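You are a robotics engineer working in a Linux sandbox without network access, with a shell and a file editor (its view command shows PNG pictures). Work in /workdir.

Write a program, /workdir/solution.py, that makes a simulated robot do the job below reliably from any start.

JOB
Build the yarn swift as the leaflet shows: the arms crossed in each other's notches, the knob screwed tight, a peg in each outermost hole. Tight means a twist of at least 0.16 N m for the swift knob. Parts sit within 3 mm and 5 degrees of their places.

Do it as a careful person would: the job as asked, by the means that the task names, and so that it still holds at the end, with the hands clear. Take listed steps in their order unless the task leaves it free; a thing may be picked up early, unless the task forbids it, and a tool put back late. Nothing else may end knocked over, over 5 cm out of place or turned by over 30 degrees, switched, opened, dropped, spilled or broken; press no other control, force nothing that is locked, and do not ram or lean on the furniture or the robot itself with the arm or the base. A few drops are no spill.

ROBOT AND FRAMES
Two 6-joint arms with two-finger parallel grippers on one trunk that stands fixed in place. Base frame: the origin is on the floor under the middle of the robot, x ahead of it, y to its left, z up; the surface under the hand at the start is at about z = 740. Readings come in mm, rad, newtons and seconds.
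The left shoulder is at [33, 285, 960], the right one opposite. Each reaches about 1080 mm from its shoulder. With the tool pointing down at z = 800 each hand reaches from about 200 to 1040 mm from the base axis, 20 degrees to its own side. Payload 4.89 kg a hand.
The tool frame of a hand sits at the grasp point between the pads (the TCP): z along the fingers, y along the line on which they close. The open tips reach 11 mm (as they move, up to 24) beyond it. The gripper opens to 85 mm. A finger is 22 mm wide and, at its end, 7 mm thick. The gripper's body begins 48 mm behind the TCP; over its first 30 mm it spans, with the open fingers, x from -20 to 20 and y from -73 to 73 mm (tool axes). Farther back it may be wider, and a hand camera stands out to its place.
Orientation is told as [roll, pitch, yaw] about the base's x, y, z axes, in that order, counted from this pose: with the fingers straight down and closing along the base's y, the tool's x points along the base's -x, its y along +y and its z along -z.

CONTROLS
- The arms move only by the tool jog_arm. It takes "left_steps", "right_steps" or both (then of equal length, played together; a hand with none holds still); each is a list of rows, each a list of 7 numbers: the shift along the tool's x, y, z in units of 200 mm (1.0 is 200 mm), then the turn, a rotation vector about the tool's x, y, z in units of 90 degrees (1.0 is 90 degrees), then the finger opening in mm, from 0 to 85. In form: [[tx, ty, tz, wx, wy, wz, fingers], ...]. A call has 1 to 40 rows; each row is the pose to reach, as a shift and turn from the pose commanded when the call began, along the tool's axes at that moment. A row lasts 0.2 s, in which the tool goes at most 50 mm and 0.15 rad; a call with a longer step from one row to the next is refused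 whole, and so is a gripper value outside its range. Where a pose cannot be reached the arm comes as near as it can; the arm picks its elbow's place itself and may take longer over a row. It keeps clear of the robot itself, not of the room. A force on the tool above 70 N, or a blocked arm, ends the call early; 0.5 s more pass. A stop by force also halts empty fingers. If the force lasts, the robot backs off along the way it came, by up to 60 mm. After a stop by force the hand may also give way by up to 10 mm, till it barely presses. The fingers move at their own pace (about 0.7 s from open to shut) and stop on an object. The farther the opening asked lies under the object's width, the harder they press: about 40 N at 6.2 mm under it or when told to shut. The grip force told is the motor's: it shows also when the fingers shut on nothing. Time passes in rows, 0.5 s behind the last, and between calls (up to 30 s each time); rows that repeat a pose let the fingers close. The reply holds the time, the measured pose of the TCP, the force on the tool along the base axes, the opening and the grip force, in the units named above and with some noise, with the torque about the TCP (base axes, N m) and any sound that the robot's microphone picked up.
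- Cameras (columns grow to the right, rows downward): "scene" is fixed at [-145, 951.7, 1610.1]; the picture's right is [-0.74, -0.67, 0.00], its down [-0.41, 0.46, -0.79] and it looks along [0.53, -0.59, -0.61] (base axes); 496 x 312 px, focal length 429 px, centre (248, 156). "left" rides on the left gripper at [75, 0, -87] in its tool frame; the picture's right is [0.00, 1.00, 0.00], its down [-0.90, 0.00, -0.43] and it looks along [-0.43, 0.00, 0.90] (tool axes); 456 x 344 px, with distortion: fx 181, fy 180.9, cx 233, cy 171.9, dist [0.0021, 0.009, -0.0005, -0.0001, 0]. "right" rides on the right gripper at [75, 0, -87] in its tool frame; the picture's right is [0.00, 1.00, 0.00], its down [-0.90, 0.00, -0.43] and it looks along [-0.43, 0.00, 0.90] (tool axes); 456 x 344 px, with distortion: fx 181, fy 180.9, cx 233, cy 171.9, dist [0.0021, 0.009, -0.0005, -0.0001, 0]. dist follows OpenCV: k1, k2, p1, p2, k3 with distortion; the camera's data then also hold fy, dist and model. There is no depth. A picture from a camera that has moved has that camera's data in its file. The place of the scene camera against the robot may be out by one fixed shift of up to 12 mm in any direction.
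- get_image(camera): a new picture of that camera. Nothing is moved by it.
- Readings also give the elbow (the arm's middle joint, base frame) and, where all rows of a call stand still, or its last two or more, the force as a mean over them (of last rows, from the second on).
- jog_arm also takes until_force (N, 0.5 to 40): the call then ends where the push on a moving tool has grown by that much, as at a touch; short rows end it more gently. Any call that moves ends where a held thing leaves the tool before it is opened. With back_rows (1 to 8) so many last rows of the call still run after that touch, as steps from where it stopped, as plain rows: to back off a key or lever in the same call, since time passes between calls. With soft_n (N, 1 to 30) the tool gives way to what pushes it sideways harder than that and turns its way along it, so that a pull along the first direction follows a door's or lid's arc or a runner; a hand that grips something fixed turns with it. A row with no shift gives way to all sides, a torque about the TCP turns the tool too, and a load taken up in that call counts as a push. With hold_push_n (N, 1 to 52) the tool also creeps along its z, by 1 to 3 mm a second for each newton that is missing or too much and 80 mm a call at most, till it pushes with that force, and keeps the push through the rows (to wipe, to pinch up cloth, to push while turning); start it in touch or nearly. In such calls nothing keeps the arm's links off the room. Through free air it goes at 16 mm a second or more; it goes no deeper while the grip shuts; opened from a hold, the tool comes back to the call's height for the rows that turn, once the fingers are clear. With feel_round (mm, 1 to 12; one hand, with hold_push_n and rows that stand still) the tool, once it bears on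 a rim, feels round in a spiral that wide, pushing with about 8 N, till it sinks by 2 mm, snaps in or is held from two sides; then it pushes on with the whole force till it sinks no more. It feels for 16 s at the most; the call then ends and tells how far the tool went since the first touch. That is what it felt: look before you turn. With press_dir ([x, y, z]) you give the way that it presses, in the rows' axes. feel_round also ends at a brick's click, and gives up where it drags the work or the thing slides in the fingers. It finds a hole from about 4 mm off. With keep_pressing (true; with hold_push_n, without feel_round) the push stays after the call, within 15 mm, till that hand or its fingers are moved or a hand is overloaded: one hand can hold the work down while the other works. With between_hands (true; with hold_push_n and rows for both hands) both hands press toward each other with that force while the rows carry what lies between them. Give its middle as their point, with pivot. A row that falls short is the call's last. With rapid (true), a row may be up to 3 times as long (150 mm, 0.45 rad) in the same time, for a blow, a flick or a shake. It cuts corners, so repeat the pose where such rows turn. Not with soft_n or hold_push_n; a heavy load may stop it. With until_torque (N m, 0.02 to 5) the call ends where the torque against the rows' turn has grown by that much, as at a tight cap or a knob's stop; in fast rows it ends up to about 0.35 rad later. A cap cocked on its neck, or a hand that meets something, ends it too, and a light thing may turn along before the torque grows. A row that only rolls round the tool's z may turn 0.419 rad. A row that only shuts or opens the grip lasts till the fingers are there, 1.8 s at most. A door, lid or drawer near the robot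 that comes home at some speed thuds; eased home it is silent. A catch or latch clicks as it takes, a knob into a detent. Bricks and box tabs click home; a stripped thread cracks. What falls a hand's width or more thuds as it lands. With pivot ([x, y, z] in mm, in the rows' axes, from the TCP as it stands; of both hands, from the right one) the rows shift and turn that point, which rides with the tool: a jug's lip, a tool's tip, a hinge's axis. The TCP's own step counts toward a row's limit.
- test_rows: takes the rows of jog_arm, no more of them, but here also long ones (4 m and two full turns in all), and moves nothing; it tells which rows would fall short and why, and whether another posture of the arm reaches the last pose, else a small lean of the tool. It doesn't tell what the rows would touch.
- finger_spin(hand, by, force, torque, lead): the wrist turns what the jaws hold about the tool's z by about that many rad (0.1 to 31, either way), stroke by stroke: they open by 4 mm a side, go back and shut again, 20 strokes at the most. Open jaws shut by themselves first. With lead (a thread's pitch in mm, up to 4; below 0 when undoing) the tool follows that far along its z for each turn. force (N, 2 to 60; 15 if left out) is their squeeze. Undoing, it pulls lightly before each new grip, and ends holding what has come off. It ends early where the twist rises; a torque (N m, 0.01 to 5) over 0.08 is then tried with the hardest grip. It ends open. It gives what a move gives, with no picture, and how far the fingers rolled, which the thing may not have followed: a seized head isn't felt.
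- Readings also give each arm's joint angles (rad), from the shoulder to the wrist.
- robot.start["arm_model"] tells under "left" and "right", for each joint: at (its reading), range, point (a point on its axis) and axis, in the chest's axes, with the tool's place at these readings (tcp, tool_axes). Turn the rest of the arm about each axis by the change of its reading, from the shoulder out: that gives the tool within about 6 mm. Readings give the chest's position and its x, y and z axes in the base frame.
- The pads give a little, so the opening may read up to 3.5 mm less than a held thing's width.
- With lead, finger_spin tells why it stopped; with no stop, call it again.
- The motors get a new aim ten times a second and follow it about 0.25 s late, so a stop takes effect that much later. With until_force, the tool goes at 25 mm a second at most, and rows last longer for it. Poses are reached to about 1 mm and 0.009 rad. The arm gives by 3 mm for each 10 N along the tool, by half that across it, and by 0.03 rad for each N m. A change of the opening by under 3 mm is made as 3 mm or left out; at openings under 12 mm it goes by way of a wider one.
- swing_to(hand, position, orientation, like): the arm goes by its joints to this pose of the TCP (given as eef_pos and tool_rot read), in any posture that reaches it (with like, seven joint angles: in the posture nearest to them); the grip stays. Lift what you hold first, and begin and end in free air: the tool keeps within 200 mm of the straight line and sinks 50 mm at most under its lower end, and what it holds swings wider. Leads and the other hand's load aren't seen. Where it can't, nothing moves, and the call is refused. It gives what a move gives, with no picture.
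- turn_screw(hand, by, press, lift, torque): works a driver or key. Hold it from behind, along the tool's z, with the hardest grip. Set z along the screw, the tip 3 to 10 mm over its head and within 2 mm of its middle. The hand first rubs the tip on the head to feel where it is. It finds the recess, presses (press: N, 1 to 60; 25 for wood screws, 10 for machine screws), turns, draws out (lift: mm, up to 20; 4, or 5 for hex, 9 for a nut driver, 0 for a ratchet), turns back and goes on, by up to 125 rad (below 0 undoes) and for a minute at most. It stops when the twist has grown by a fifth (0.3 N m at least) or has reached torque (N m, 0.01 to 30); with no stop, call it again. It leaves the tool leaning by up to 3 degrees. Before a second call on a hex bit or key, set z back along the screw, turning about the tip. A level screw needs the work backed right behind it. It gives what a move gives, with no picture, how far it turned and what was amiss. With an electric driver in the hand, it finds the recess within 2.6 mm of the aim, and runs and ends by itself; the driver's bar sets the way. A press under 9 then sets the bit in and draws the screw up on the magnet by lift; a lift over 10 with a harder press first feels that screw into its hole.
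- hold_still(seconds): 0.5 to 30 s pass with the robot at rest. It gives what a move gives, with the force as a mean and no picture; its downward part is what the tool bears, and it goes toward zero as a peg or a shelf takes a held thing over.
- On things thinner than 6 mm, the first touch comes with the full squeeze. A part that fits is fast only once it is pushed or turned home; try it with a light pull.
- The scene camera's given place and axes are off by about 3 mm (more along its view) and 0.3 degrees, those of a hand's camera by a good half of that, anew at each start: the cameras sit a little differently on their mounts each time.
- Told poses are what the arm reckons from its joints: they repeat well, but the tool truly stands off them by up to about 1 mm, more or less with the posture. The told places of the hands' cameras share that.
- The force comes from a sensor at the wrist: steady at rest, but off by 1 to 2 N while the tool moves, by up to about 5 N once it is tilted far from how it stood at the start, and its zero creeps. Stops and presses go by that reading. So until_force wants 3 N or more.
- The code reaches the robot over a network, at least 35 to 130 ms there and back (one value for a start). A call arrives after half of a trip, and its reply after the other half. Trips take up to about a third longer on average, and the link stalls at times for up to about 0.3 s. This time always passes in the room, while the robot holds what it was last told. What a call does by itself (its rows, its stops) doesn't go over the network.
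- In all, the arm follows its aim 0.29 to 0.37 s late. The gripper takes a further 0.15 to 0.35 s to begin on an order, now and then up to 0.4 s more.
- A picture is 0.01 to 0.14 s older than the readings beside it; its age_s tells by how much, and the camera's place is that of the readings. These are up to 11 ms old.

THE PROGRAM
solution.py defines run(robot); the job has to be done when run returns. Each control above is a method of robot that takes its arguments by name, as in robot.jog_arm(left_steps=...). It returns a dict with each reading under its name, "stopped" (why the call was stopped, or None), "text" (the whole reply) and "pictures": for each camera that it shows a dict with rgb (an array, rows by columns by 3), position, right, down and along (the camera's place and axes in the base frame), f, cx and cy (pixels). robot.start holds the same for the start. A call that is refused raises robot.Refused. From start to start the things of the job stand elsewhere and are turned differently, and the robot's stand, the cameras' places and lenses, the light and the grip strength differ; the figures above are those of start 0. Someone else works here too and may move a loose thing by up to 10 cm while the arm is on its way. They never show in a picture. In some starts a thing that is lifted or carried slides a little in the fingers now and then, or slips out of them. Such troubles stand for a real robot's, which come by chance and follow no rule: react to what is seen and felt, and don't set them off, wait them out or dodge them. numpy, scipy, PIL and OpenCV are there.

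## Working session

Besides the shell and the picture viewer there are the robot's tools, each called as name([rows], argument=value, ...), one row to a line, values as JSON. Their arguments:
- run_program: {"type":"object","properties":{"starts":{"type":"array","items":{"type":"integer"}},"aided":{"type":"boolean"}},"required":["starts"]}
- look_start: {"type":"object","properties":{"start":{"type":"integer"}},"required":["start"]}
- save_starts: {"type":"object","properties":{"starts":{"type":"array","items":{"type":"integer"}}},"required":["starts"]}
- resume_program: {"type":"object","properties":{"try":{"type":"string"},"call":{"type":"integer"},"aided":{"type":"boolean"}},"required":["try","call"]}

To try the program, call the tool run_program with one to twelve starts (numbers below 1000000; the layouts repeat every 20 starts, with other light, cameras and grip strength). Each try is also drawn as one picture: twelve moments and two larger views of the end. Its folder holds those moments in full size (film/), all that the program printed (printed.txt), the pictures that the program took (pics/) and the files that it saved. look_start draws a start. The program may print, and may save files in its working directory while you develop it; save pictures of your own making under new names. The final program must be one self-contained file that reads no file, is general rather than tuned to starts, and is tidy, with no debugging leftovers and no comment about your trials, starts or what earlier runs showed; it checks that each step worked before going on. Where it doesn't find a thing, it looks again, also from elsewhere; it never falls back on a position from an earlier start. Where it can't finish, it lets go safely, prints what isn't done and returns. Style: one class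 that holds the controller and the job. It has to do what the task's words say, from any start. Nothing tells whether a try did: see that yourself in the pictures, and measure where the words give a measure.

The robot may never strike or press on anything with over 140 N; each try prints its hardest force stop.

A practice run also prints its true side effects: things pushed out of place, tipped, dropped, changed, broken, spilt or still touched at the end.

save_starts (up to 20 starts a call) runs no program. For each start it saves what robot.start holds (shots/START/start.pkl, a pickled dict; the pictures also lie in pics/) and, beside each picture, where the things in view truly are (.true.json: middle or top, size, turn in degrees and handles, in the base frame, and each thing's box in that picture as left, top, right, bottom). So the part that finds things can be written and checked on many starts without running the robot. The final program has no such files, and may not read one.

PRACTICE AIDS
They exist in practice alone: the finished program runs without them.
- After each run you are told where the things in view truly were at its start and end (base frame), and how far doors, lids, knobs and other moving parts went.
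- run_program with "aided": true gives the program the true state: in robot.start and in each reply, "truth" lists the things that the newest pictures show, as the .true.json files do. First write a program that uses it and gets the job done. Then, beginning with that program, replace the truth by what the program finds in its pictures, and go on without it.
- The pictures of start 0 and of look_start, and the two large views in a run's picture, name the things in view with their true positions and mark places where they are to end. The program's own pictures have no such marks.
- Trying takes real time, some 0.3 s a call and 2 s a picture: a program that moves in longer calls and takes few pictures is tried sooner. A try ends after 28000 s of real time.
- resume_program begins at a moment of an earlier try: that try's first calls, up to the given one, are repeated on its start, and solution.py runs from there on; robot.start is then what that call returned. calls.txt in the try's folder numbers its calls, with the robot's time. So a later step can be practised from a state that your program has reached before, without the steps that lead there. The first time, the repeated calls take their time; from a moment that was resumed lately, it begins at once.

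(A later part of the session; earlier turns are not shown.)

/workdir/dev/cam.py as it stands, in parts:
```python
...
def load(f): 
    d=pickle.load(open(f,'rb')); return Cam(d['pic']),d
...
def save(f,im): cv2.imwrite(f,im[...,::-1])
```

View /workdir/dev/a.png

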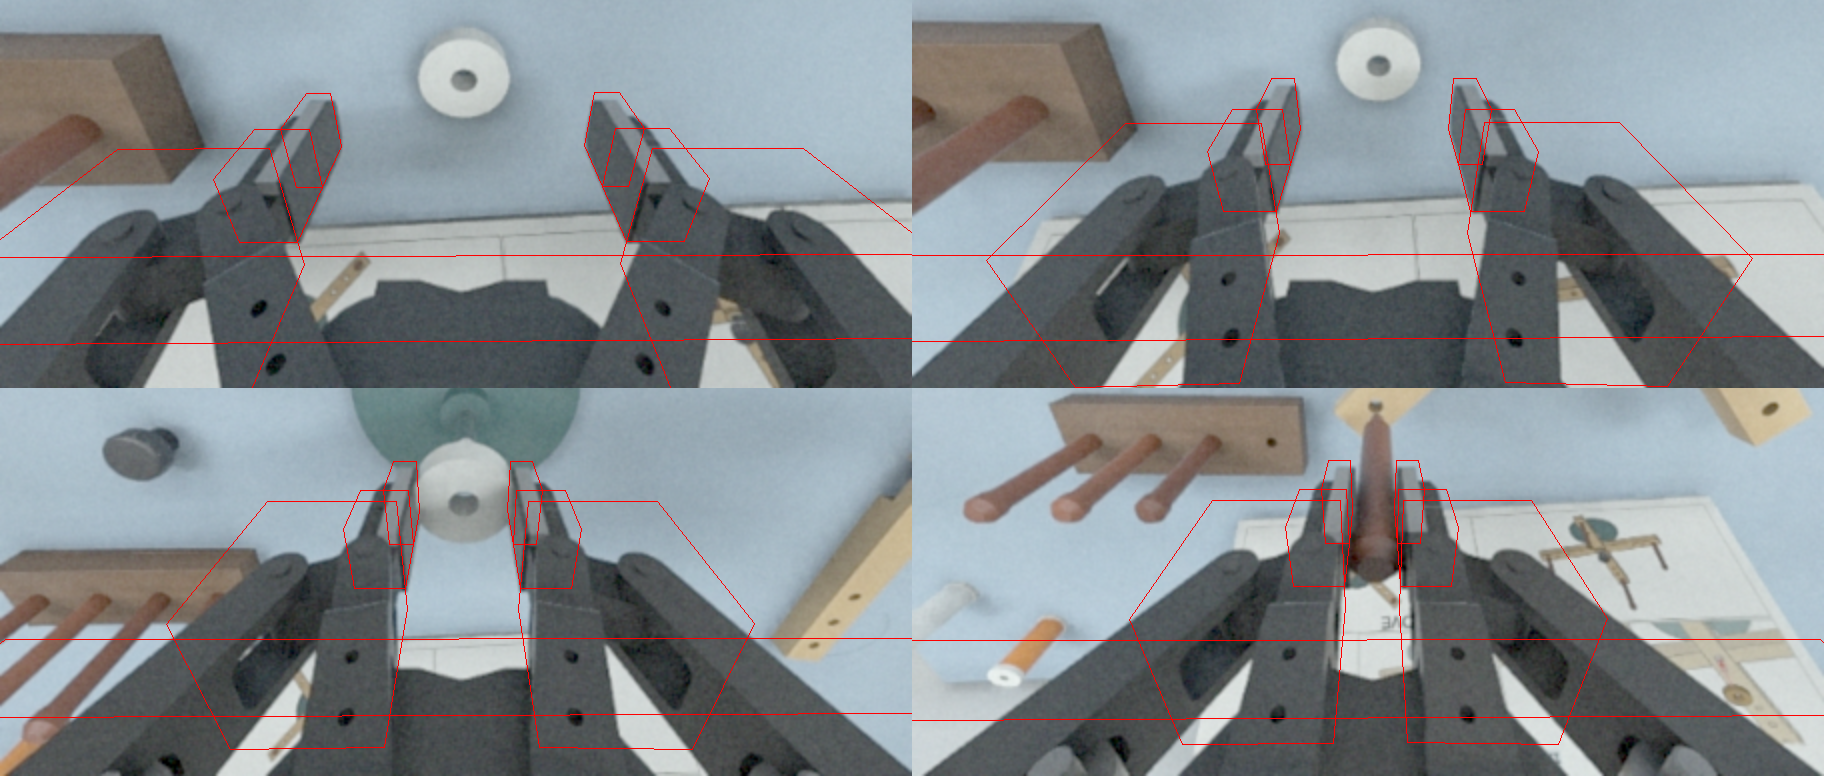

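```bash
cd /workdir && ls && cat dev/v0.py && cat dev/base1.py && cat dev/cam.py
```

```text
dev
pics
runs
shots
solution.py
start0
import cv2
import numpy as np
from types import SimpleNamespace as Record
from scipy.optimize import least_squares
from scipy.spatial.transform import Rotation

TABLE = 740.0
DOWN = np.diag([-1.0, 1.0, -1.0])
def turn(vector): return Rotation.from_rotvec(vector).as_matrix()
def fingertip(opening): return np.sqrt(57.15 ** 2 - (opening / 2 - 6) ** 2) - 32.15
def gripper_boxes(opening):
    half, tip = opening / 2, fingertip(opening)
    boxes = [(-20, 20, -73, 73, -78, -48), (-38, 38, -66, 66, -150, -66), (38, 100, -25, 25, -125, -70), (-65, 65, -65, 65, -400, -150)]
    for side in (-1, 1):
        for x, out, near, far in ((11, 8, 0, 18), (11, 15, 18, 36), (20, 33, 36, 70)):
            boxes.append((-x, x, *sorted((side * half, side * (half + out))), tip - far, tip - near))
    return np.array(boxes, float)
def project(view, points):
    q = (np.asarray(points, float) - view.eye) @ view.axes.T
    z = np.maximum(q[..., 2], 1.0)
    x, y = np.clip(q[..., 0] / z, -2.5, 2.5), np.clip(q[..., 1] / z, -2.5, 2.5)
    k1, k2, p1, p2, k3 = view.dist
    r2 = x * x + y * y
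    radial = 1 + r2 * (k1 + r2 * (k2 + r2 * k3))
    u = x * radial + 2 * p1 * x * y + p2 * (r2 + 2 * x * x)
    v = y * radial + p1 * (r2 + 2 * y * y) + 2 * p2 * x * y
    return np.stack([u * view.lens[0, 0] + view.lens[0, 2], v * view.lens[1, 1] + view.lens[1, 2]], -1)
import numpy as np, cv2, pickle
from scipy.spatial.transform import Rotation as Rot
R0=np.diag([-1.,1.,-1.])
def rot(roll=0,pitch=0,yaw=0): return Rot.from_euler('xyz',[roll,pitch,yaw]).as_matrix()@R0
def yw(deg): return rot(0,0,np.radians(deg))
class B:
    def __init__(s,robot):
        s.r=robot; s.st=robot.start; s.n=0
        s.grip={h:(0 if s.st[h+'_finger_force']>3 else min(85,s.st[h+'_opening'])) for h in('left','right')}
        s.cmd={h:s.pose(h) for h in s.grip}
    def pose(s,h): return np.array(s.st[h+'_eef_pos'],float), rot(*s.st[h+'_tool_rot'])
    def rep(s,h,tag=''):
        extra=[l for l in s.st['text'].split('\n') if not l.startswith(('left_','right_','t:','chest','left joints','right joints'))]
        print(tag,h,'->',s.st[h+'_eef_pos'],s.st[h+'_tool_rot'],'F',s.st[h+'_ft_force'],'T',s.st[h+'_torque'],'op',s.st[h+'_opening'],s.st[h+'_finger_force'],'t',s.st['t'],extra)
    def move(s,h,p=None,R=None,g=None,step=45,astep=0.14,hold=0,**kw):
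        p0,Ra=s.cmd[h]
        p=p0 if p is None else np.array(p,float); R=Ra if R is None else R
        if g is not None: s.grip[h]=g
        d=Ra.T@(p-p0); w=Rot.from_matrix(Ra.T@R).as_rotvec()
        n=int(max(1,np.ceil(np.linalg.norm(d)/step),np.ceil(np.linalg.norm(w)/astep)))
        rows=[[*(d*k/n/200),*(w*k/n/(np.pi/2)),s.grip[h]] for k in range(1,n+1)]
        rows+= [rows[-1]]*hold
        s.st=s.r.jog_arm(**{h+'_steps':[[float(x) for x in r] for r in rows]},**kw)
        s.cmd[h]=(p,R)
        q,Q=s.pose(h)
        if 'soft_n' in kw or 'hold_push_n' in kw: s.cmd[h]=(q,Q)
        elif s.st['stopped']:
            f=np.clip((q-p0)@(p-p0)/max(1e-6,(p-p0)@(p-p0)),0,1); s.cmd[h]=(p0+f*(p-p0),Ra@Rot.from_rotvec(w*f).as_matrix())
        s.rep(h,f'move {np.round(p,1)} {kw}')
        return s.st
    def dz(s,h,d,**kw): return s.move(h,s.cmd[h][0]+[0,0,d],**kw)
    def toz(s,h,z,**kw): return s.move(h,[*s.cmd[h][0][:2],z],**kw)
    def pic(s,h,tag='',show=()):
        r=s.r.get_image(camera=h); s.n+=1
        pickle.dump(dict(pic=r['pictures'][h],st={k:v for k,v in s.st.items() if k!='pictures'},truth=r.get('truth')),open(f'p{s.n:02d}_{tag}.pkl','wb'))
        for t in r.get('truth') or []:
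            if any(k in t['name'] for k in show): print('   T',t)
        return r
import numpy as np, cv2, pickle
class Cam:
    def __init__(s,pic):
        s.img=pic['rgb']; s.p=np.array(pic['position'],float)
        A=np.array([pic['right'],pic['down'],pic['along']],float)
        u,_,vt=np.linalg.svd(A); s.A=u@vt
        s.K=np.array([[pic['f'],0,pic['cx']],[0,pic.get('fy',pic['f']),pic['cy']],[0,0,1.]])
        s.d=np.array(pic.get('dist',np.zeros(5)),float)
    def proj(s,P):
        P=np.asarray(P,float); q=(P.reshape(-1,3)-s.p)@s.A.T
        x,y=q[:,0]/q[:,2],q[:,1]/q[:,2]; r2=x*x+y*y; k1,k2,p1,p2,k3=s.d
        f=1+k1*r2+k2*r2**2+k3*r2**3
        xd=x*f+2*p1*x*y+p2*(r2+2*x*x); yd=y*f+p1*(r2+2*y*y)+2*p2*x*y
        return np.stack([xd*s.K[0,0]+s.K[0,2],yd*s.K[1,1]+s.K[1,2]],-1).reshape(P.shape[:-1]+(2,))
    def ray(s,uv):
        uv=np.asarray(uv,float); n=cv2.undistortPoints(uv.reshape(-1,1,2),s.K,s.d).reshape(-1,2)
        return (np.c_[n,np.ones(len(n))]@s.A).reshape(uv.shape[:-1]+(3,))
    def at(s,uv,z):
        d=s.ray(uv); return s.p+d*((z-s.p[2])/d[...,2:3])
    def plane(s,o,ex,ey,W,H,res):
        a=(np.arange(int(W/res))+.5)*res-W/2; b=(np.arange(int(H/res))+.5)*res-H/2
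        P=np.array(o,float)+a[None,:,None]*np.array(ex,float)+b[:,None,None]*np.array(ey,float)
        uv=s.proj(P).astype(np.float32)
        return cv2.remap(s.img,uv[...,0],uv[...,1],cv2.INTER_CUBIC)
def load(f): 
    d=pickle.load(open(f,'rb')); return Cam(d['pic']),d
def grid(im,res,step=10):
    im=im.copy(); H,W=im.shape[:2]
    for k in range(-40,41):
        x=int(round(W/2+k*step/res)); y=int(round(H/2+k*step/res))
        if 0<=x<W: im[::4,x]=(255,255,0) if k else (255,0,0); cv2.putText(im,str(k*step),(x+2,12),0,.4,(255,0,0))
        if 0<=y<H: im[y,::4]=(255,255,0) if k else (255,0,0); cv2.putText(im,str(k*step),(2,y-2),0,.4,(255,0,0))
    return im
def save(f,im): cv2.imwrite(f,im[...,::-1])
```

```bash
cd /workdir && ls dev dev/sv/* | head -100; ls runs; ls runs/003_start4 runs/005_start4 runs/006_start4 runs/007_start4; cat shots/4/pics/*scene*.true.json | head -120
```

```text
dev:
a.png
base0.py
base1.py
cam.py
col.py
e1.py
e2.py
e3.py
e4.py
e5.py
e6.py
m1.png
mont.py
strip.py
sv
tab.py
v0.py

dev/sv/0:
p01_sv.pkl
p02_sv.pkl
p03_sv.pkl
p04_sv.pkl

dev/sv/1:
p01_sv.pkl
p02_sv.pkl
p03_sv.pkl
p04_sv.pkl

dev/sv/10:
p01_sv.pkl
p02_sv.pkl
p03_sv.pkl
p04_sv.pkl

dev/sv/11:
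p01_sv.pkl
p02_sv.pkl
p03_sv.pkl
p04_sv.pkl

dev/sv/12:
p01_sv.pkl
p02_sv.pkl
p03_sv.pkl
p04_sv.pkl

dev/sv/13:
p01_sv.pkl
p02_sv.pkl
p03_sv.pkl
p04_sv.pkl

dev/sv/14:
p01_sv.pkl
p02_sv.pkl
p03_sv.pkl
p04_sv.pkl

dev/sv/15:
p01_sv.pkl
p02_sv.pkl
p03_sv.pkl
p04_sv.pkl

dev/sv/16:
p01_sv.pkl
p02_sv.pkl
p03_sv.pkl
p04_sv.pkl

dev/sv/17:
p01_sv.pkl
p02_sv.pkl
p03_sv.pkl
p04_sv.pkl

dev/sv/18:
p01_sv.pkl
p02_sv.pkl
p03_sv.pkl
p04_sv.pkl

dev/sv/19:
p01_sv.pkl
p02_sv.pkl
p03_sv.pkl
p04_sv.pkl

dev/sv/2:
p01_sv.pkl
p02_sv.pkl
p03_sv.pkl
p04_sv.pkl

dev/sv/3:
p01_sv.pkl
p02_sv.pkl
001_start0
003_start4
004_start4
005_start4
006_start4
007_start4
008_start0
008_start12
008_start15
008_start18
008_start19
008_start2
008_start5
008_start6
008_start7
008_start8
009_start1
009_start10
009_start11
009_start13
009_start14
009_start16
009_start17
009_start3
009_start4
009_start9
runs/003_start4:
calls.txt
film
film.png
p01_leaf.pkl
p02_leaf.pkl
p03_leaf.pkl
p04_leaf.pkl
p05_foot.pkl
p06_foot.pkl
p07_foot.pkl
p08_arm.pkl
p09_arm.pkl
p10_arm.pkl
p11_arm.pkl
p12_sher.pkl
p13_knob.pkl
p14_bush.pkl
p15_peg.pkl
p16_peg.pkl
p17_peg.pkl
pics
printed.txt
solution.py

runs/005_start4:
calls.txt
film
film.png
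p01_bush.pkl
p02_bushheld.pkl
p03_bushover.pkl
p04_bushover.pkl
p05_bushon.pkl
p06_bushdone.pkl
p07_arm1.pkl
p08_arm1held.pkl
p09_arm1over.pkl
p10_arm1over.pkl
p11_arm1on.pkl
p12_arm1done.pkl
p13_arm2.pkl
p14_arm2held.pkl
p15_arm2over.pkl
p16_arm2over.pkl
p17_arm2on.pkl
p18_arm2done.pkl
pics
printed.txt
solution.py

runs/006_start4:
calls.txt
film
film.png
p01_washer.pkl
p02_washerheld.pkl
p03_washerover.pkl
p04_washeron.pkl
p05_washerdone.pkl
p06_knob.pkl
p07_knobheld.pkl
p08_knobover.pkl
p09_knobon.pkl
p10_knobspin.pkl
p11_knobspin.pkl
p12_knobspin.pkl
p13_knobspin.pkl
p14_knobdone.pkl
pics
printed.txt
solution.py

runs/007_start4:
calls.txt
film
film.png
p01_peg.pkl
p02_peggrip.pkl
p03_pegheld.pkl
p04_pegover.pkl
p05_pegover.pkl
p06_pegin.pkl
p07_pegin.pkl
p08_pegpull.pkl
p09_pegdone.pkl
p10_peg.pkl
p11_peggrip.pkl
p12_pegheld.pkl
p13_pegover.pkl
p14_pegover.pkl
p15_pegin.pkl
p16_pegdone.pkl
pics
printed.txt
solution.py
{"time_s": 0.0, "things": [{"name": "swift foot", "centre": [645.0, 231.0, 786.0], "size": [144.0, 144.0, 93.0], "yaw": 169.0, "tilt": 0, "foot_top_z": [740.0, 833.0], "box": [156, 130, 201, 172]}, {"name": "bearing bush", "centre": [750.0, 13.0, 746.0], "size": [36.0, 36.0, 12.0], "yaw": -160.0, "tilt": 0, "foot_top_z": [740.0, 752.0], "box": [231, 104, 242, 115]}, {"name": "swift arm", "centre": [448.0, 131.0, 749.0], "size": [360.0, 30.0, 18.0], "yaw": 87.0, "tilt": 0, "foot_top_z": [740.0, 758.0], "box": [161, 186, 278, 216]}, {"name": "swift arm", "centre": [668.0, 381.0, 749.0], "size": [360.0, 30.0, 18.0], "yaw": -7.0, "tilt": 180, "foot_top_z": [740.0, 758.0], "box": [125, 103, 138, 209]}, {"name": "brass washer", "centre": [507.0, -173.0, 758.0], "size": [32.0, 32.0, 5.0], "yaw": -94.0, "tilt": 0, "foot_top_z": [756.0, 761.0], "box": [304, 157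, 314, 167]}, {"name": "yarn peg", "centre": [764.0, -132.0, 799.0], "size": [17.0, 17.0, 104.0], "yaw": -90.0, "tilt": 0, "foot_top_z": [747.0, 851.0], "box": [275, 80, 281, 97]}, {"name": "yarn peg", "centre": [763.0, -177.0, 799.0], "size": [17.0, 17.0, 104.0], "yaw": -90.0, "tilt": 0, "foot_top_z": [747.0, 851.0], "box": [287, 77, 295, 94]}, {"name": "yarn peg", "centre": [763.0, -222.0, 799.0], "size": [17.0, 17.0, 104.0], "yaw": -90.0, "tilt": 0, "foot_top_z": [747.0, 851.0], "box": [300, 74, 308, 92]}, {"name": "yarn peg", "centre": [763.0, -267.0, 799.0], "size": [17.0, 17.0, 104.0], "yaw": -90.0, "tilt": 0, "foot_top_z": [747.0, 851.0], "box": [313, 72, 322, 89]}, {"name": "swift knob", "centre": [636.0, -148.0, 754.0], "size": [34.0, 34.0, 28.0], "yaw": 127.0, "tilt": 0, "foot_top_z": [740.0, 768.0], "box": [286, 122, 296, 133]}, {"name": "fittings board", "centre": [507.0, -173.0, 748.0], "size": [210.0, 70.0, 16.0], "yaw": -94.0, "tilt": 0, "foot_top_z": [740.0, 756.0], "box": [275, 149, 343, 178]}, {"name": "yarn peg block", "centre": [763.0, -200.0, 751.0], "size": [180.0, 60.0, 23.0], "yaw": -90.0, "tilt": 0, "foot_top_z": [740.0, 763.0], "box": [268, 80, 323, 107]}, {"name": "leaflet", "centre": [935.0, 38.0, 873.0], "size": [420.0, 193.0, 265.0], "yaw": -86.0, "tilt": 0, "foot_top_z": [740.0, 1005.0], "box": [137, 0, 282, 104]}]}
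```

View /workdir/start0/pics/000_scene.png

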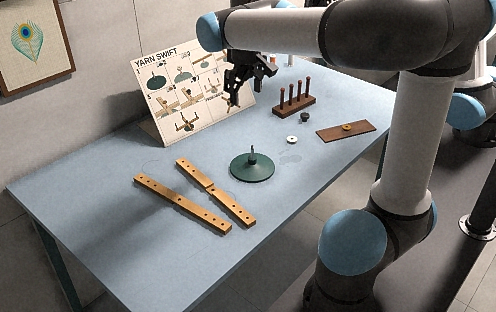

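```bash
cd /workdir && cat dev/mont.py dev/strip.py; cat dev/e4.py dev/e5.py dev/e6.py; cat solution.py | tail -30
```

```text
import cv2, numpy as np, sys
def mont(files, cols, out, scale=1.0):
    ims=[cv2.imread(f) for f in files]
    h=max(i.shape[0] for i in ims); w=max(i.shape[1] for i in ims)
    rows=(len(ims)+cols-1)//cols
    M=np.zeros((rows*h,cols*w,3),np.uint8)
    for k,i in enumerate(ims):
        r,c=divmod(k,cols); M[r*h:r*h+i.shape[0],c*w:c*w+i.shape[1]]=i
        cv2.putText(M,files[k].replace('/pics','').replace('.png','')[-22:],(c*w+3,r*h+14),0,0.5,(0,0,255),1)
    if scale!=1: M=cv2.resize(M,None,fx=scale,fy=scale,interpolation=cv2.INTER_CUBIC)
    cv2.imwrite(out,M)
if __name__=='__main__':
    mont(sys.argv[4:],int(sys.argv[2]),sys.argv[1],float(sys.argv[3]))
import sys,glob; sys.path.insert(0,'dev')
from cam import *
ims=[]
for f in sys.argv[1:]:
    c,d=load(f); im=c.img[60:344,110:356].copy(); im=cv2.resize(im,None,fx=1.5,fy=1.5,interpolation=cv2.INTER_CUBIC)
    cv2.putText(im,f.split('/')[-1],(3,14),0,.5,(255,0,0)); ims.append(im)
while len(ims)%5: ims.append(ims[0]*0)
save('dev/a.png',np.vstack([np.hstack(ims[i:i+5]) for i in range(0,len(ims),5)]))
def run(robot):
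    b=B(robot); F=np.array([600,60.7])
    h='right'
    b.move(h,[507,-173,900],rot(),g=50)
    b.move(h,[507,-173,810]); b.pic(h,'washer')
    b.move(h,[507,-173,779]);b.move(h,g=0)
    b.toz(h,875); b.pic(h,'washerheld',['washer'])
    b.move(h,[*F,875]); b.pic(h,'washerover')
    b.toz(h,830,step=3,until_force=4); b.pic(h,'washeron',['washer'])
    b.move(h,g=50); b.toz(h,900); b.pic(h,'washerdone',['washer','foot'])
    b.move(h,[636,-148,900]); b.toz(h,810); b.pic(h,'knob')
    b.toz(h,775); b.move(h,g=0)
    b.toz(h,885); b.pic(h,'knobheld',['knob'])
    b.move(h,[*F,885]); b.pic(h,'knobover')
    b.toz(h,850,step=3,until_force=4); b.pic(h,'knobon',['knob'])
    for i in range(4):
        b.st=robot.finger_spin(hand=h,by=12.5,force=15,torque=0.2,lead=1.0); b.rep(h,'spin'); print(b.st.keys())
        b.pic(h,'knobspin',['knob','foot','arm'])
        b.cmd[h]=b.pose(h)
    b.grip[h]=55
    b.toz(h,920); b.pic(h,'knobdone',['knob','foot','arm'])
def run(robot):
    b=B(robot); F=np.array([600.3,60.8])
    h='right'
    b.move(h,[600,0,950],rot(),g=35)
    for k,(P,a) in enumerate((((763.7,-132),-45),((763.4,-177),-135))):
        b.move(h,[*P,950],rot(),g=35); b.toz(h,885); b.pic(h,'peg')
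        b.toz(h,835); b.move(h,g=0); b.pic(h,'peggrip')
        b.toz(h,865,step=5);b.toz(h,920); b.pic(h,'pegheld',['peg'])
        H=F+160*np.array([np.cos(np.radians(a)),np.sin(np.radians(a))])
        b.move(h,[*H,920]); b.pic(h,'pegover')
        b.toz(h,908); b.pic(h,'pegover')
        b.toz(h,880,step=3,until_force=4); b.pic(h,'pegin',['peg','arm','foot'])
        if k==0:
            b.toz(h,880,step=3,until_force=8); b.pic(h,'pegin',['peg','arm','foot'])
            b.dz(h,3,step=1); b.pic(h,'pegpull',['peg','arm','foot'])
            b.toz(h,880,step=3,until_force=4)
        b.move(h,g=35); b.toz(h,960); b.pic(h,'pegdone',['peg','arm','foot'])
def run(robot):
    b=B(robot)
    for x in (430,640):
        steps={}
        for h,y in(('left',250),('right',-280)):
            p0,Ra=b.cmd[h]; p=np.array([x,y,1100.]); d=Ra.T@(p-p0); w=Rot.from_matrix(Ra.T@rot()).as_rotvec(); n=8
            rows=[[*map(float,d*k/n/200),*map(float,w*k/n/(np.pi/2)),85] for k in range(1,n+1)]
            steps[h+'_steps']=rows+[rows[-1]]; b.cmd[h]=(p,rot())
        b.st=robot.jog_arm(**steps)
        b.pic('left','sv'); b.pic('right','sv')
        d=Ra.T@(p-p0); w=Rot.from_matrix(Ra.T@R).as_rotvec()
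        n=int(max(1,np.ceil(np.linalg.norm(d)/step),np.ceil(np.linalg.norm(w)/astep)))
        rows=[[*(d*k/n/200),*(w*k/n/(np.pi/2)),s.grip[h]] for k in range(1,n+1)]
        rows+= [rows[-1]]*hold
        s.st=s.r.jog_arm(**{h+'_steps':[[float(x) for x in r] for r in rows]},**kw)
        s.cmd[h]=(p,R)
        q,Q=s.pose(h)
        if 'soft_n' in kw or 'hold_push_n' in kw: s.cmd[h]=(q,Q)
        elif s.st['stopped']:
            f=np.clip((q-p0)@(p-p0)/max(1e-6,(p-p0)@(p-p0)),0,1); s.cmd[h]=(p0+f*(p-p0),Ra@Rot.from_rotvec(w*f).as_matrix())
        s.rep(h,f'move {np.round(p,1)} {kw}')
        return s.st
    def dz(s,h,d,**kw): return s.move(h,s.cmd[h][0]+[0,0,d],**kw)
    def toz(s,h,z,**kw): return s.move(h,[*s.cmd[h][0][:2],z],**kw)
    def pic(s,h,tag='',show=()):
        r=s.r.get_image(camera=h); s.n+=1
        pickle.dump(dict(pic=r['pictures'][h],st={k:v for k,v in s.st.items() if k!='pictures'},truth=r.get('truth')),open(f'p{s.n:02d}_{tag}.pkl','wb'))
        for t in r.get('truth') or []:
            if any(k in t['name'] for k in show): print('   T',t)
        return r
def run(robot):
    b=B(robot)
    for x in (430,640):
        steps={}
        for h,y in(('left',250),('right',-280)):
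            p0,Ra=b.cmd[h]; p=np.array([x,y,1100.]); d=Ra.T@(p-p0); w=Rot.from_matrix(Ra.T@rot()).as_rotvec(); n=8
            rows=[[*map(float,d*k/n/200),*map(float,w*k/n/(np.pi/2)),85] for k in range(1,n+1)]
            steps[h+'_steps']=rows+[rows[-1]]; b.cmd[h]=(p,rot())
        b.st=robot.jog_arm(**steps)
        b.pic('left','sv'); b.pic('right','sv')
```

```bash
cd /workdir && python3 - <<'E'
import sys; sys.path.insert(0,'dev')
from cam import *
import glob
ims=[]
for s in (4,6,19):
    row=[]
    for f in sorted(glob.glob(f'dev/sv/{s}/*.pkl')):
        c,d=load(f); row.append(c.img)
    ims.append(np.hstack(row))
save('dev/a.png',np.vstack(ims))
print({k:(v if k!='rgb' else v.shape) for k,v in d['pic'].items()})
E
```

```text
{'position': array([ 566.2, -278.5, 1187.1]), 'right': array([-9.e-04,  1.e+00, -7.e-04]), 'down': array([0.9025, 0.0011, 0.4307]), 'along': array([ 4.307e-01, -2.000e-04, -9.025e-01]), 'f': 181.0, 'cx': 233.0, 'cy': 171.9, 'fy': 180.9, 'dist': array([ 0.0021,  0.009 , -0.0005, -0.0001,  0.    ]), 'model': 'radial', 'age_s': 0.029, 'rgb': (344, 456, 3)}
```

View /workdir/dev/a.png

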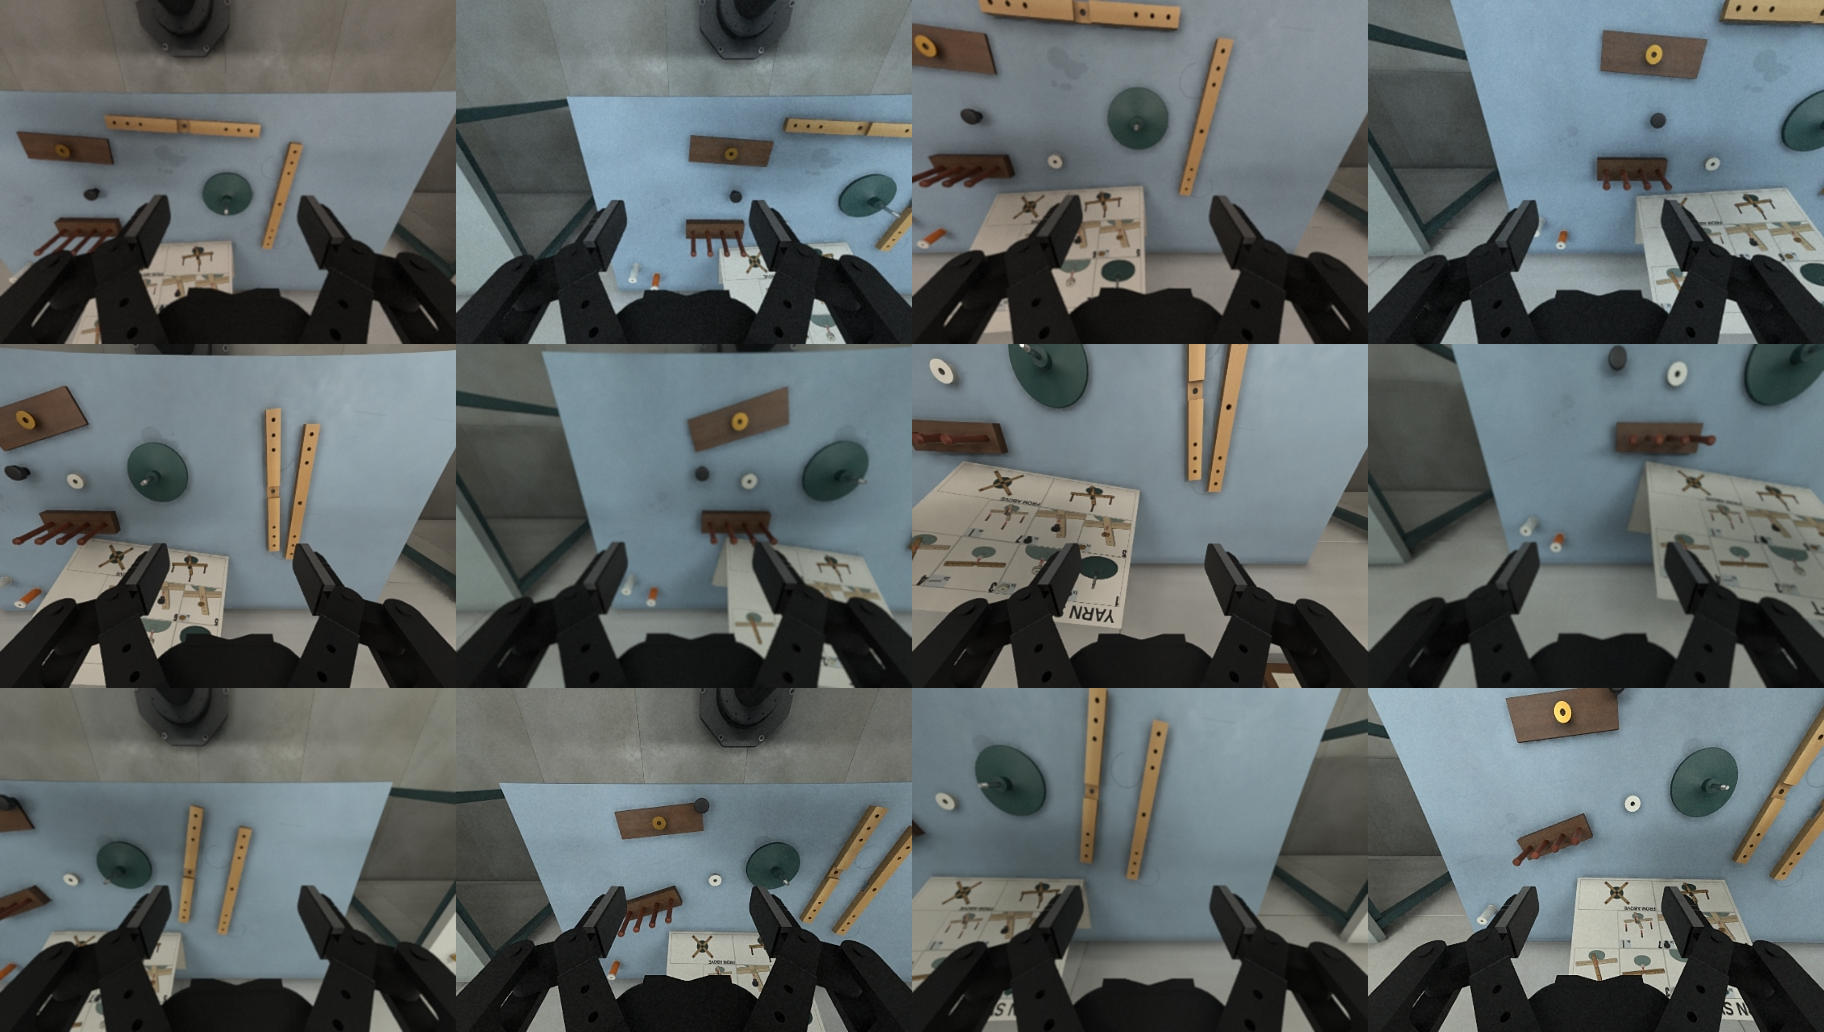

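```bash
cd /workdir && python3 dev/strip.py runs/005_start4/p0[1-9]*.pkl runs/005_start4/p1[0-5]*.pkl
```

```text
(no output)
```

View /workdir/dev/a.png

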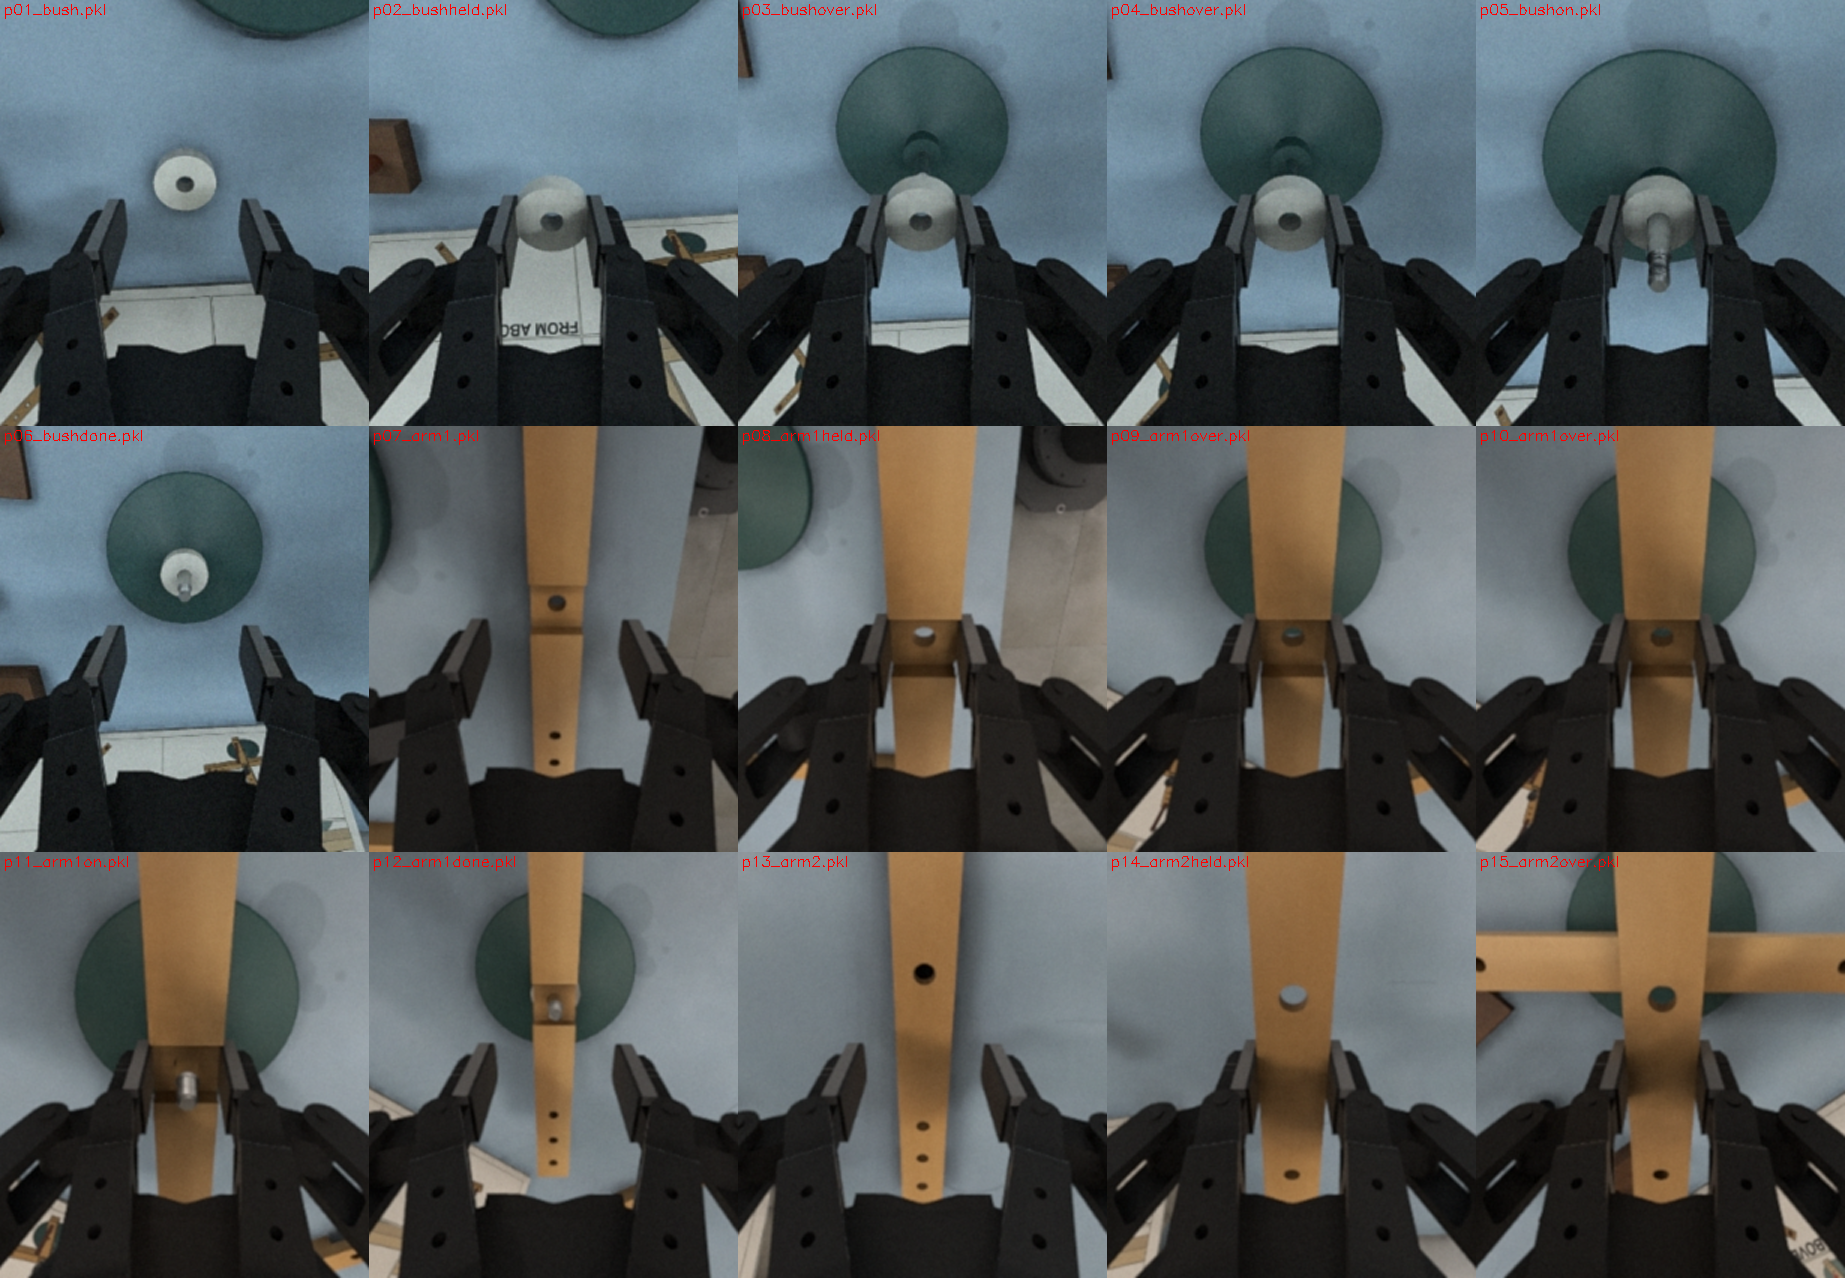

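```bash
cd /workdir && python3 dev/strip.py runs/006_start4/p0[1-9]*.pkl runs/006_start4/p14*.pkl runs/007_start4/p0[1-6]*.pkl runs/007_start4/p09*.pkl runs/007_start4/p1[346]*.pkl
```

```text
(no output)
```

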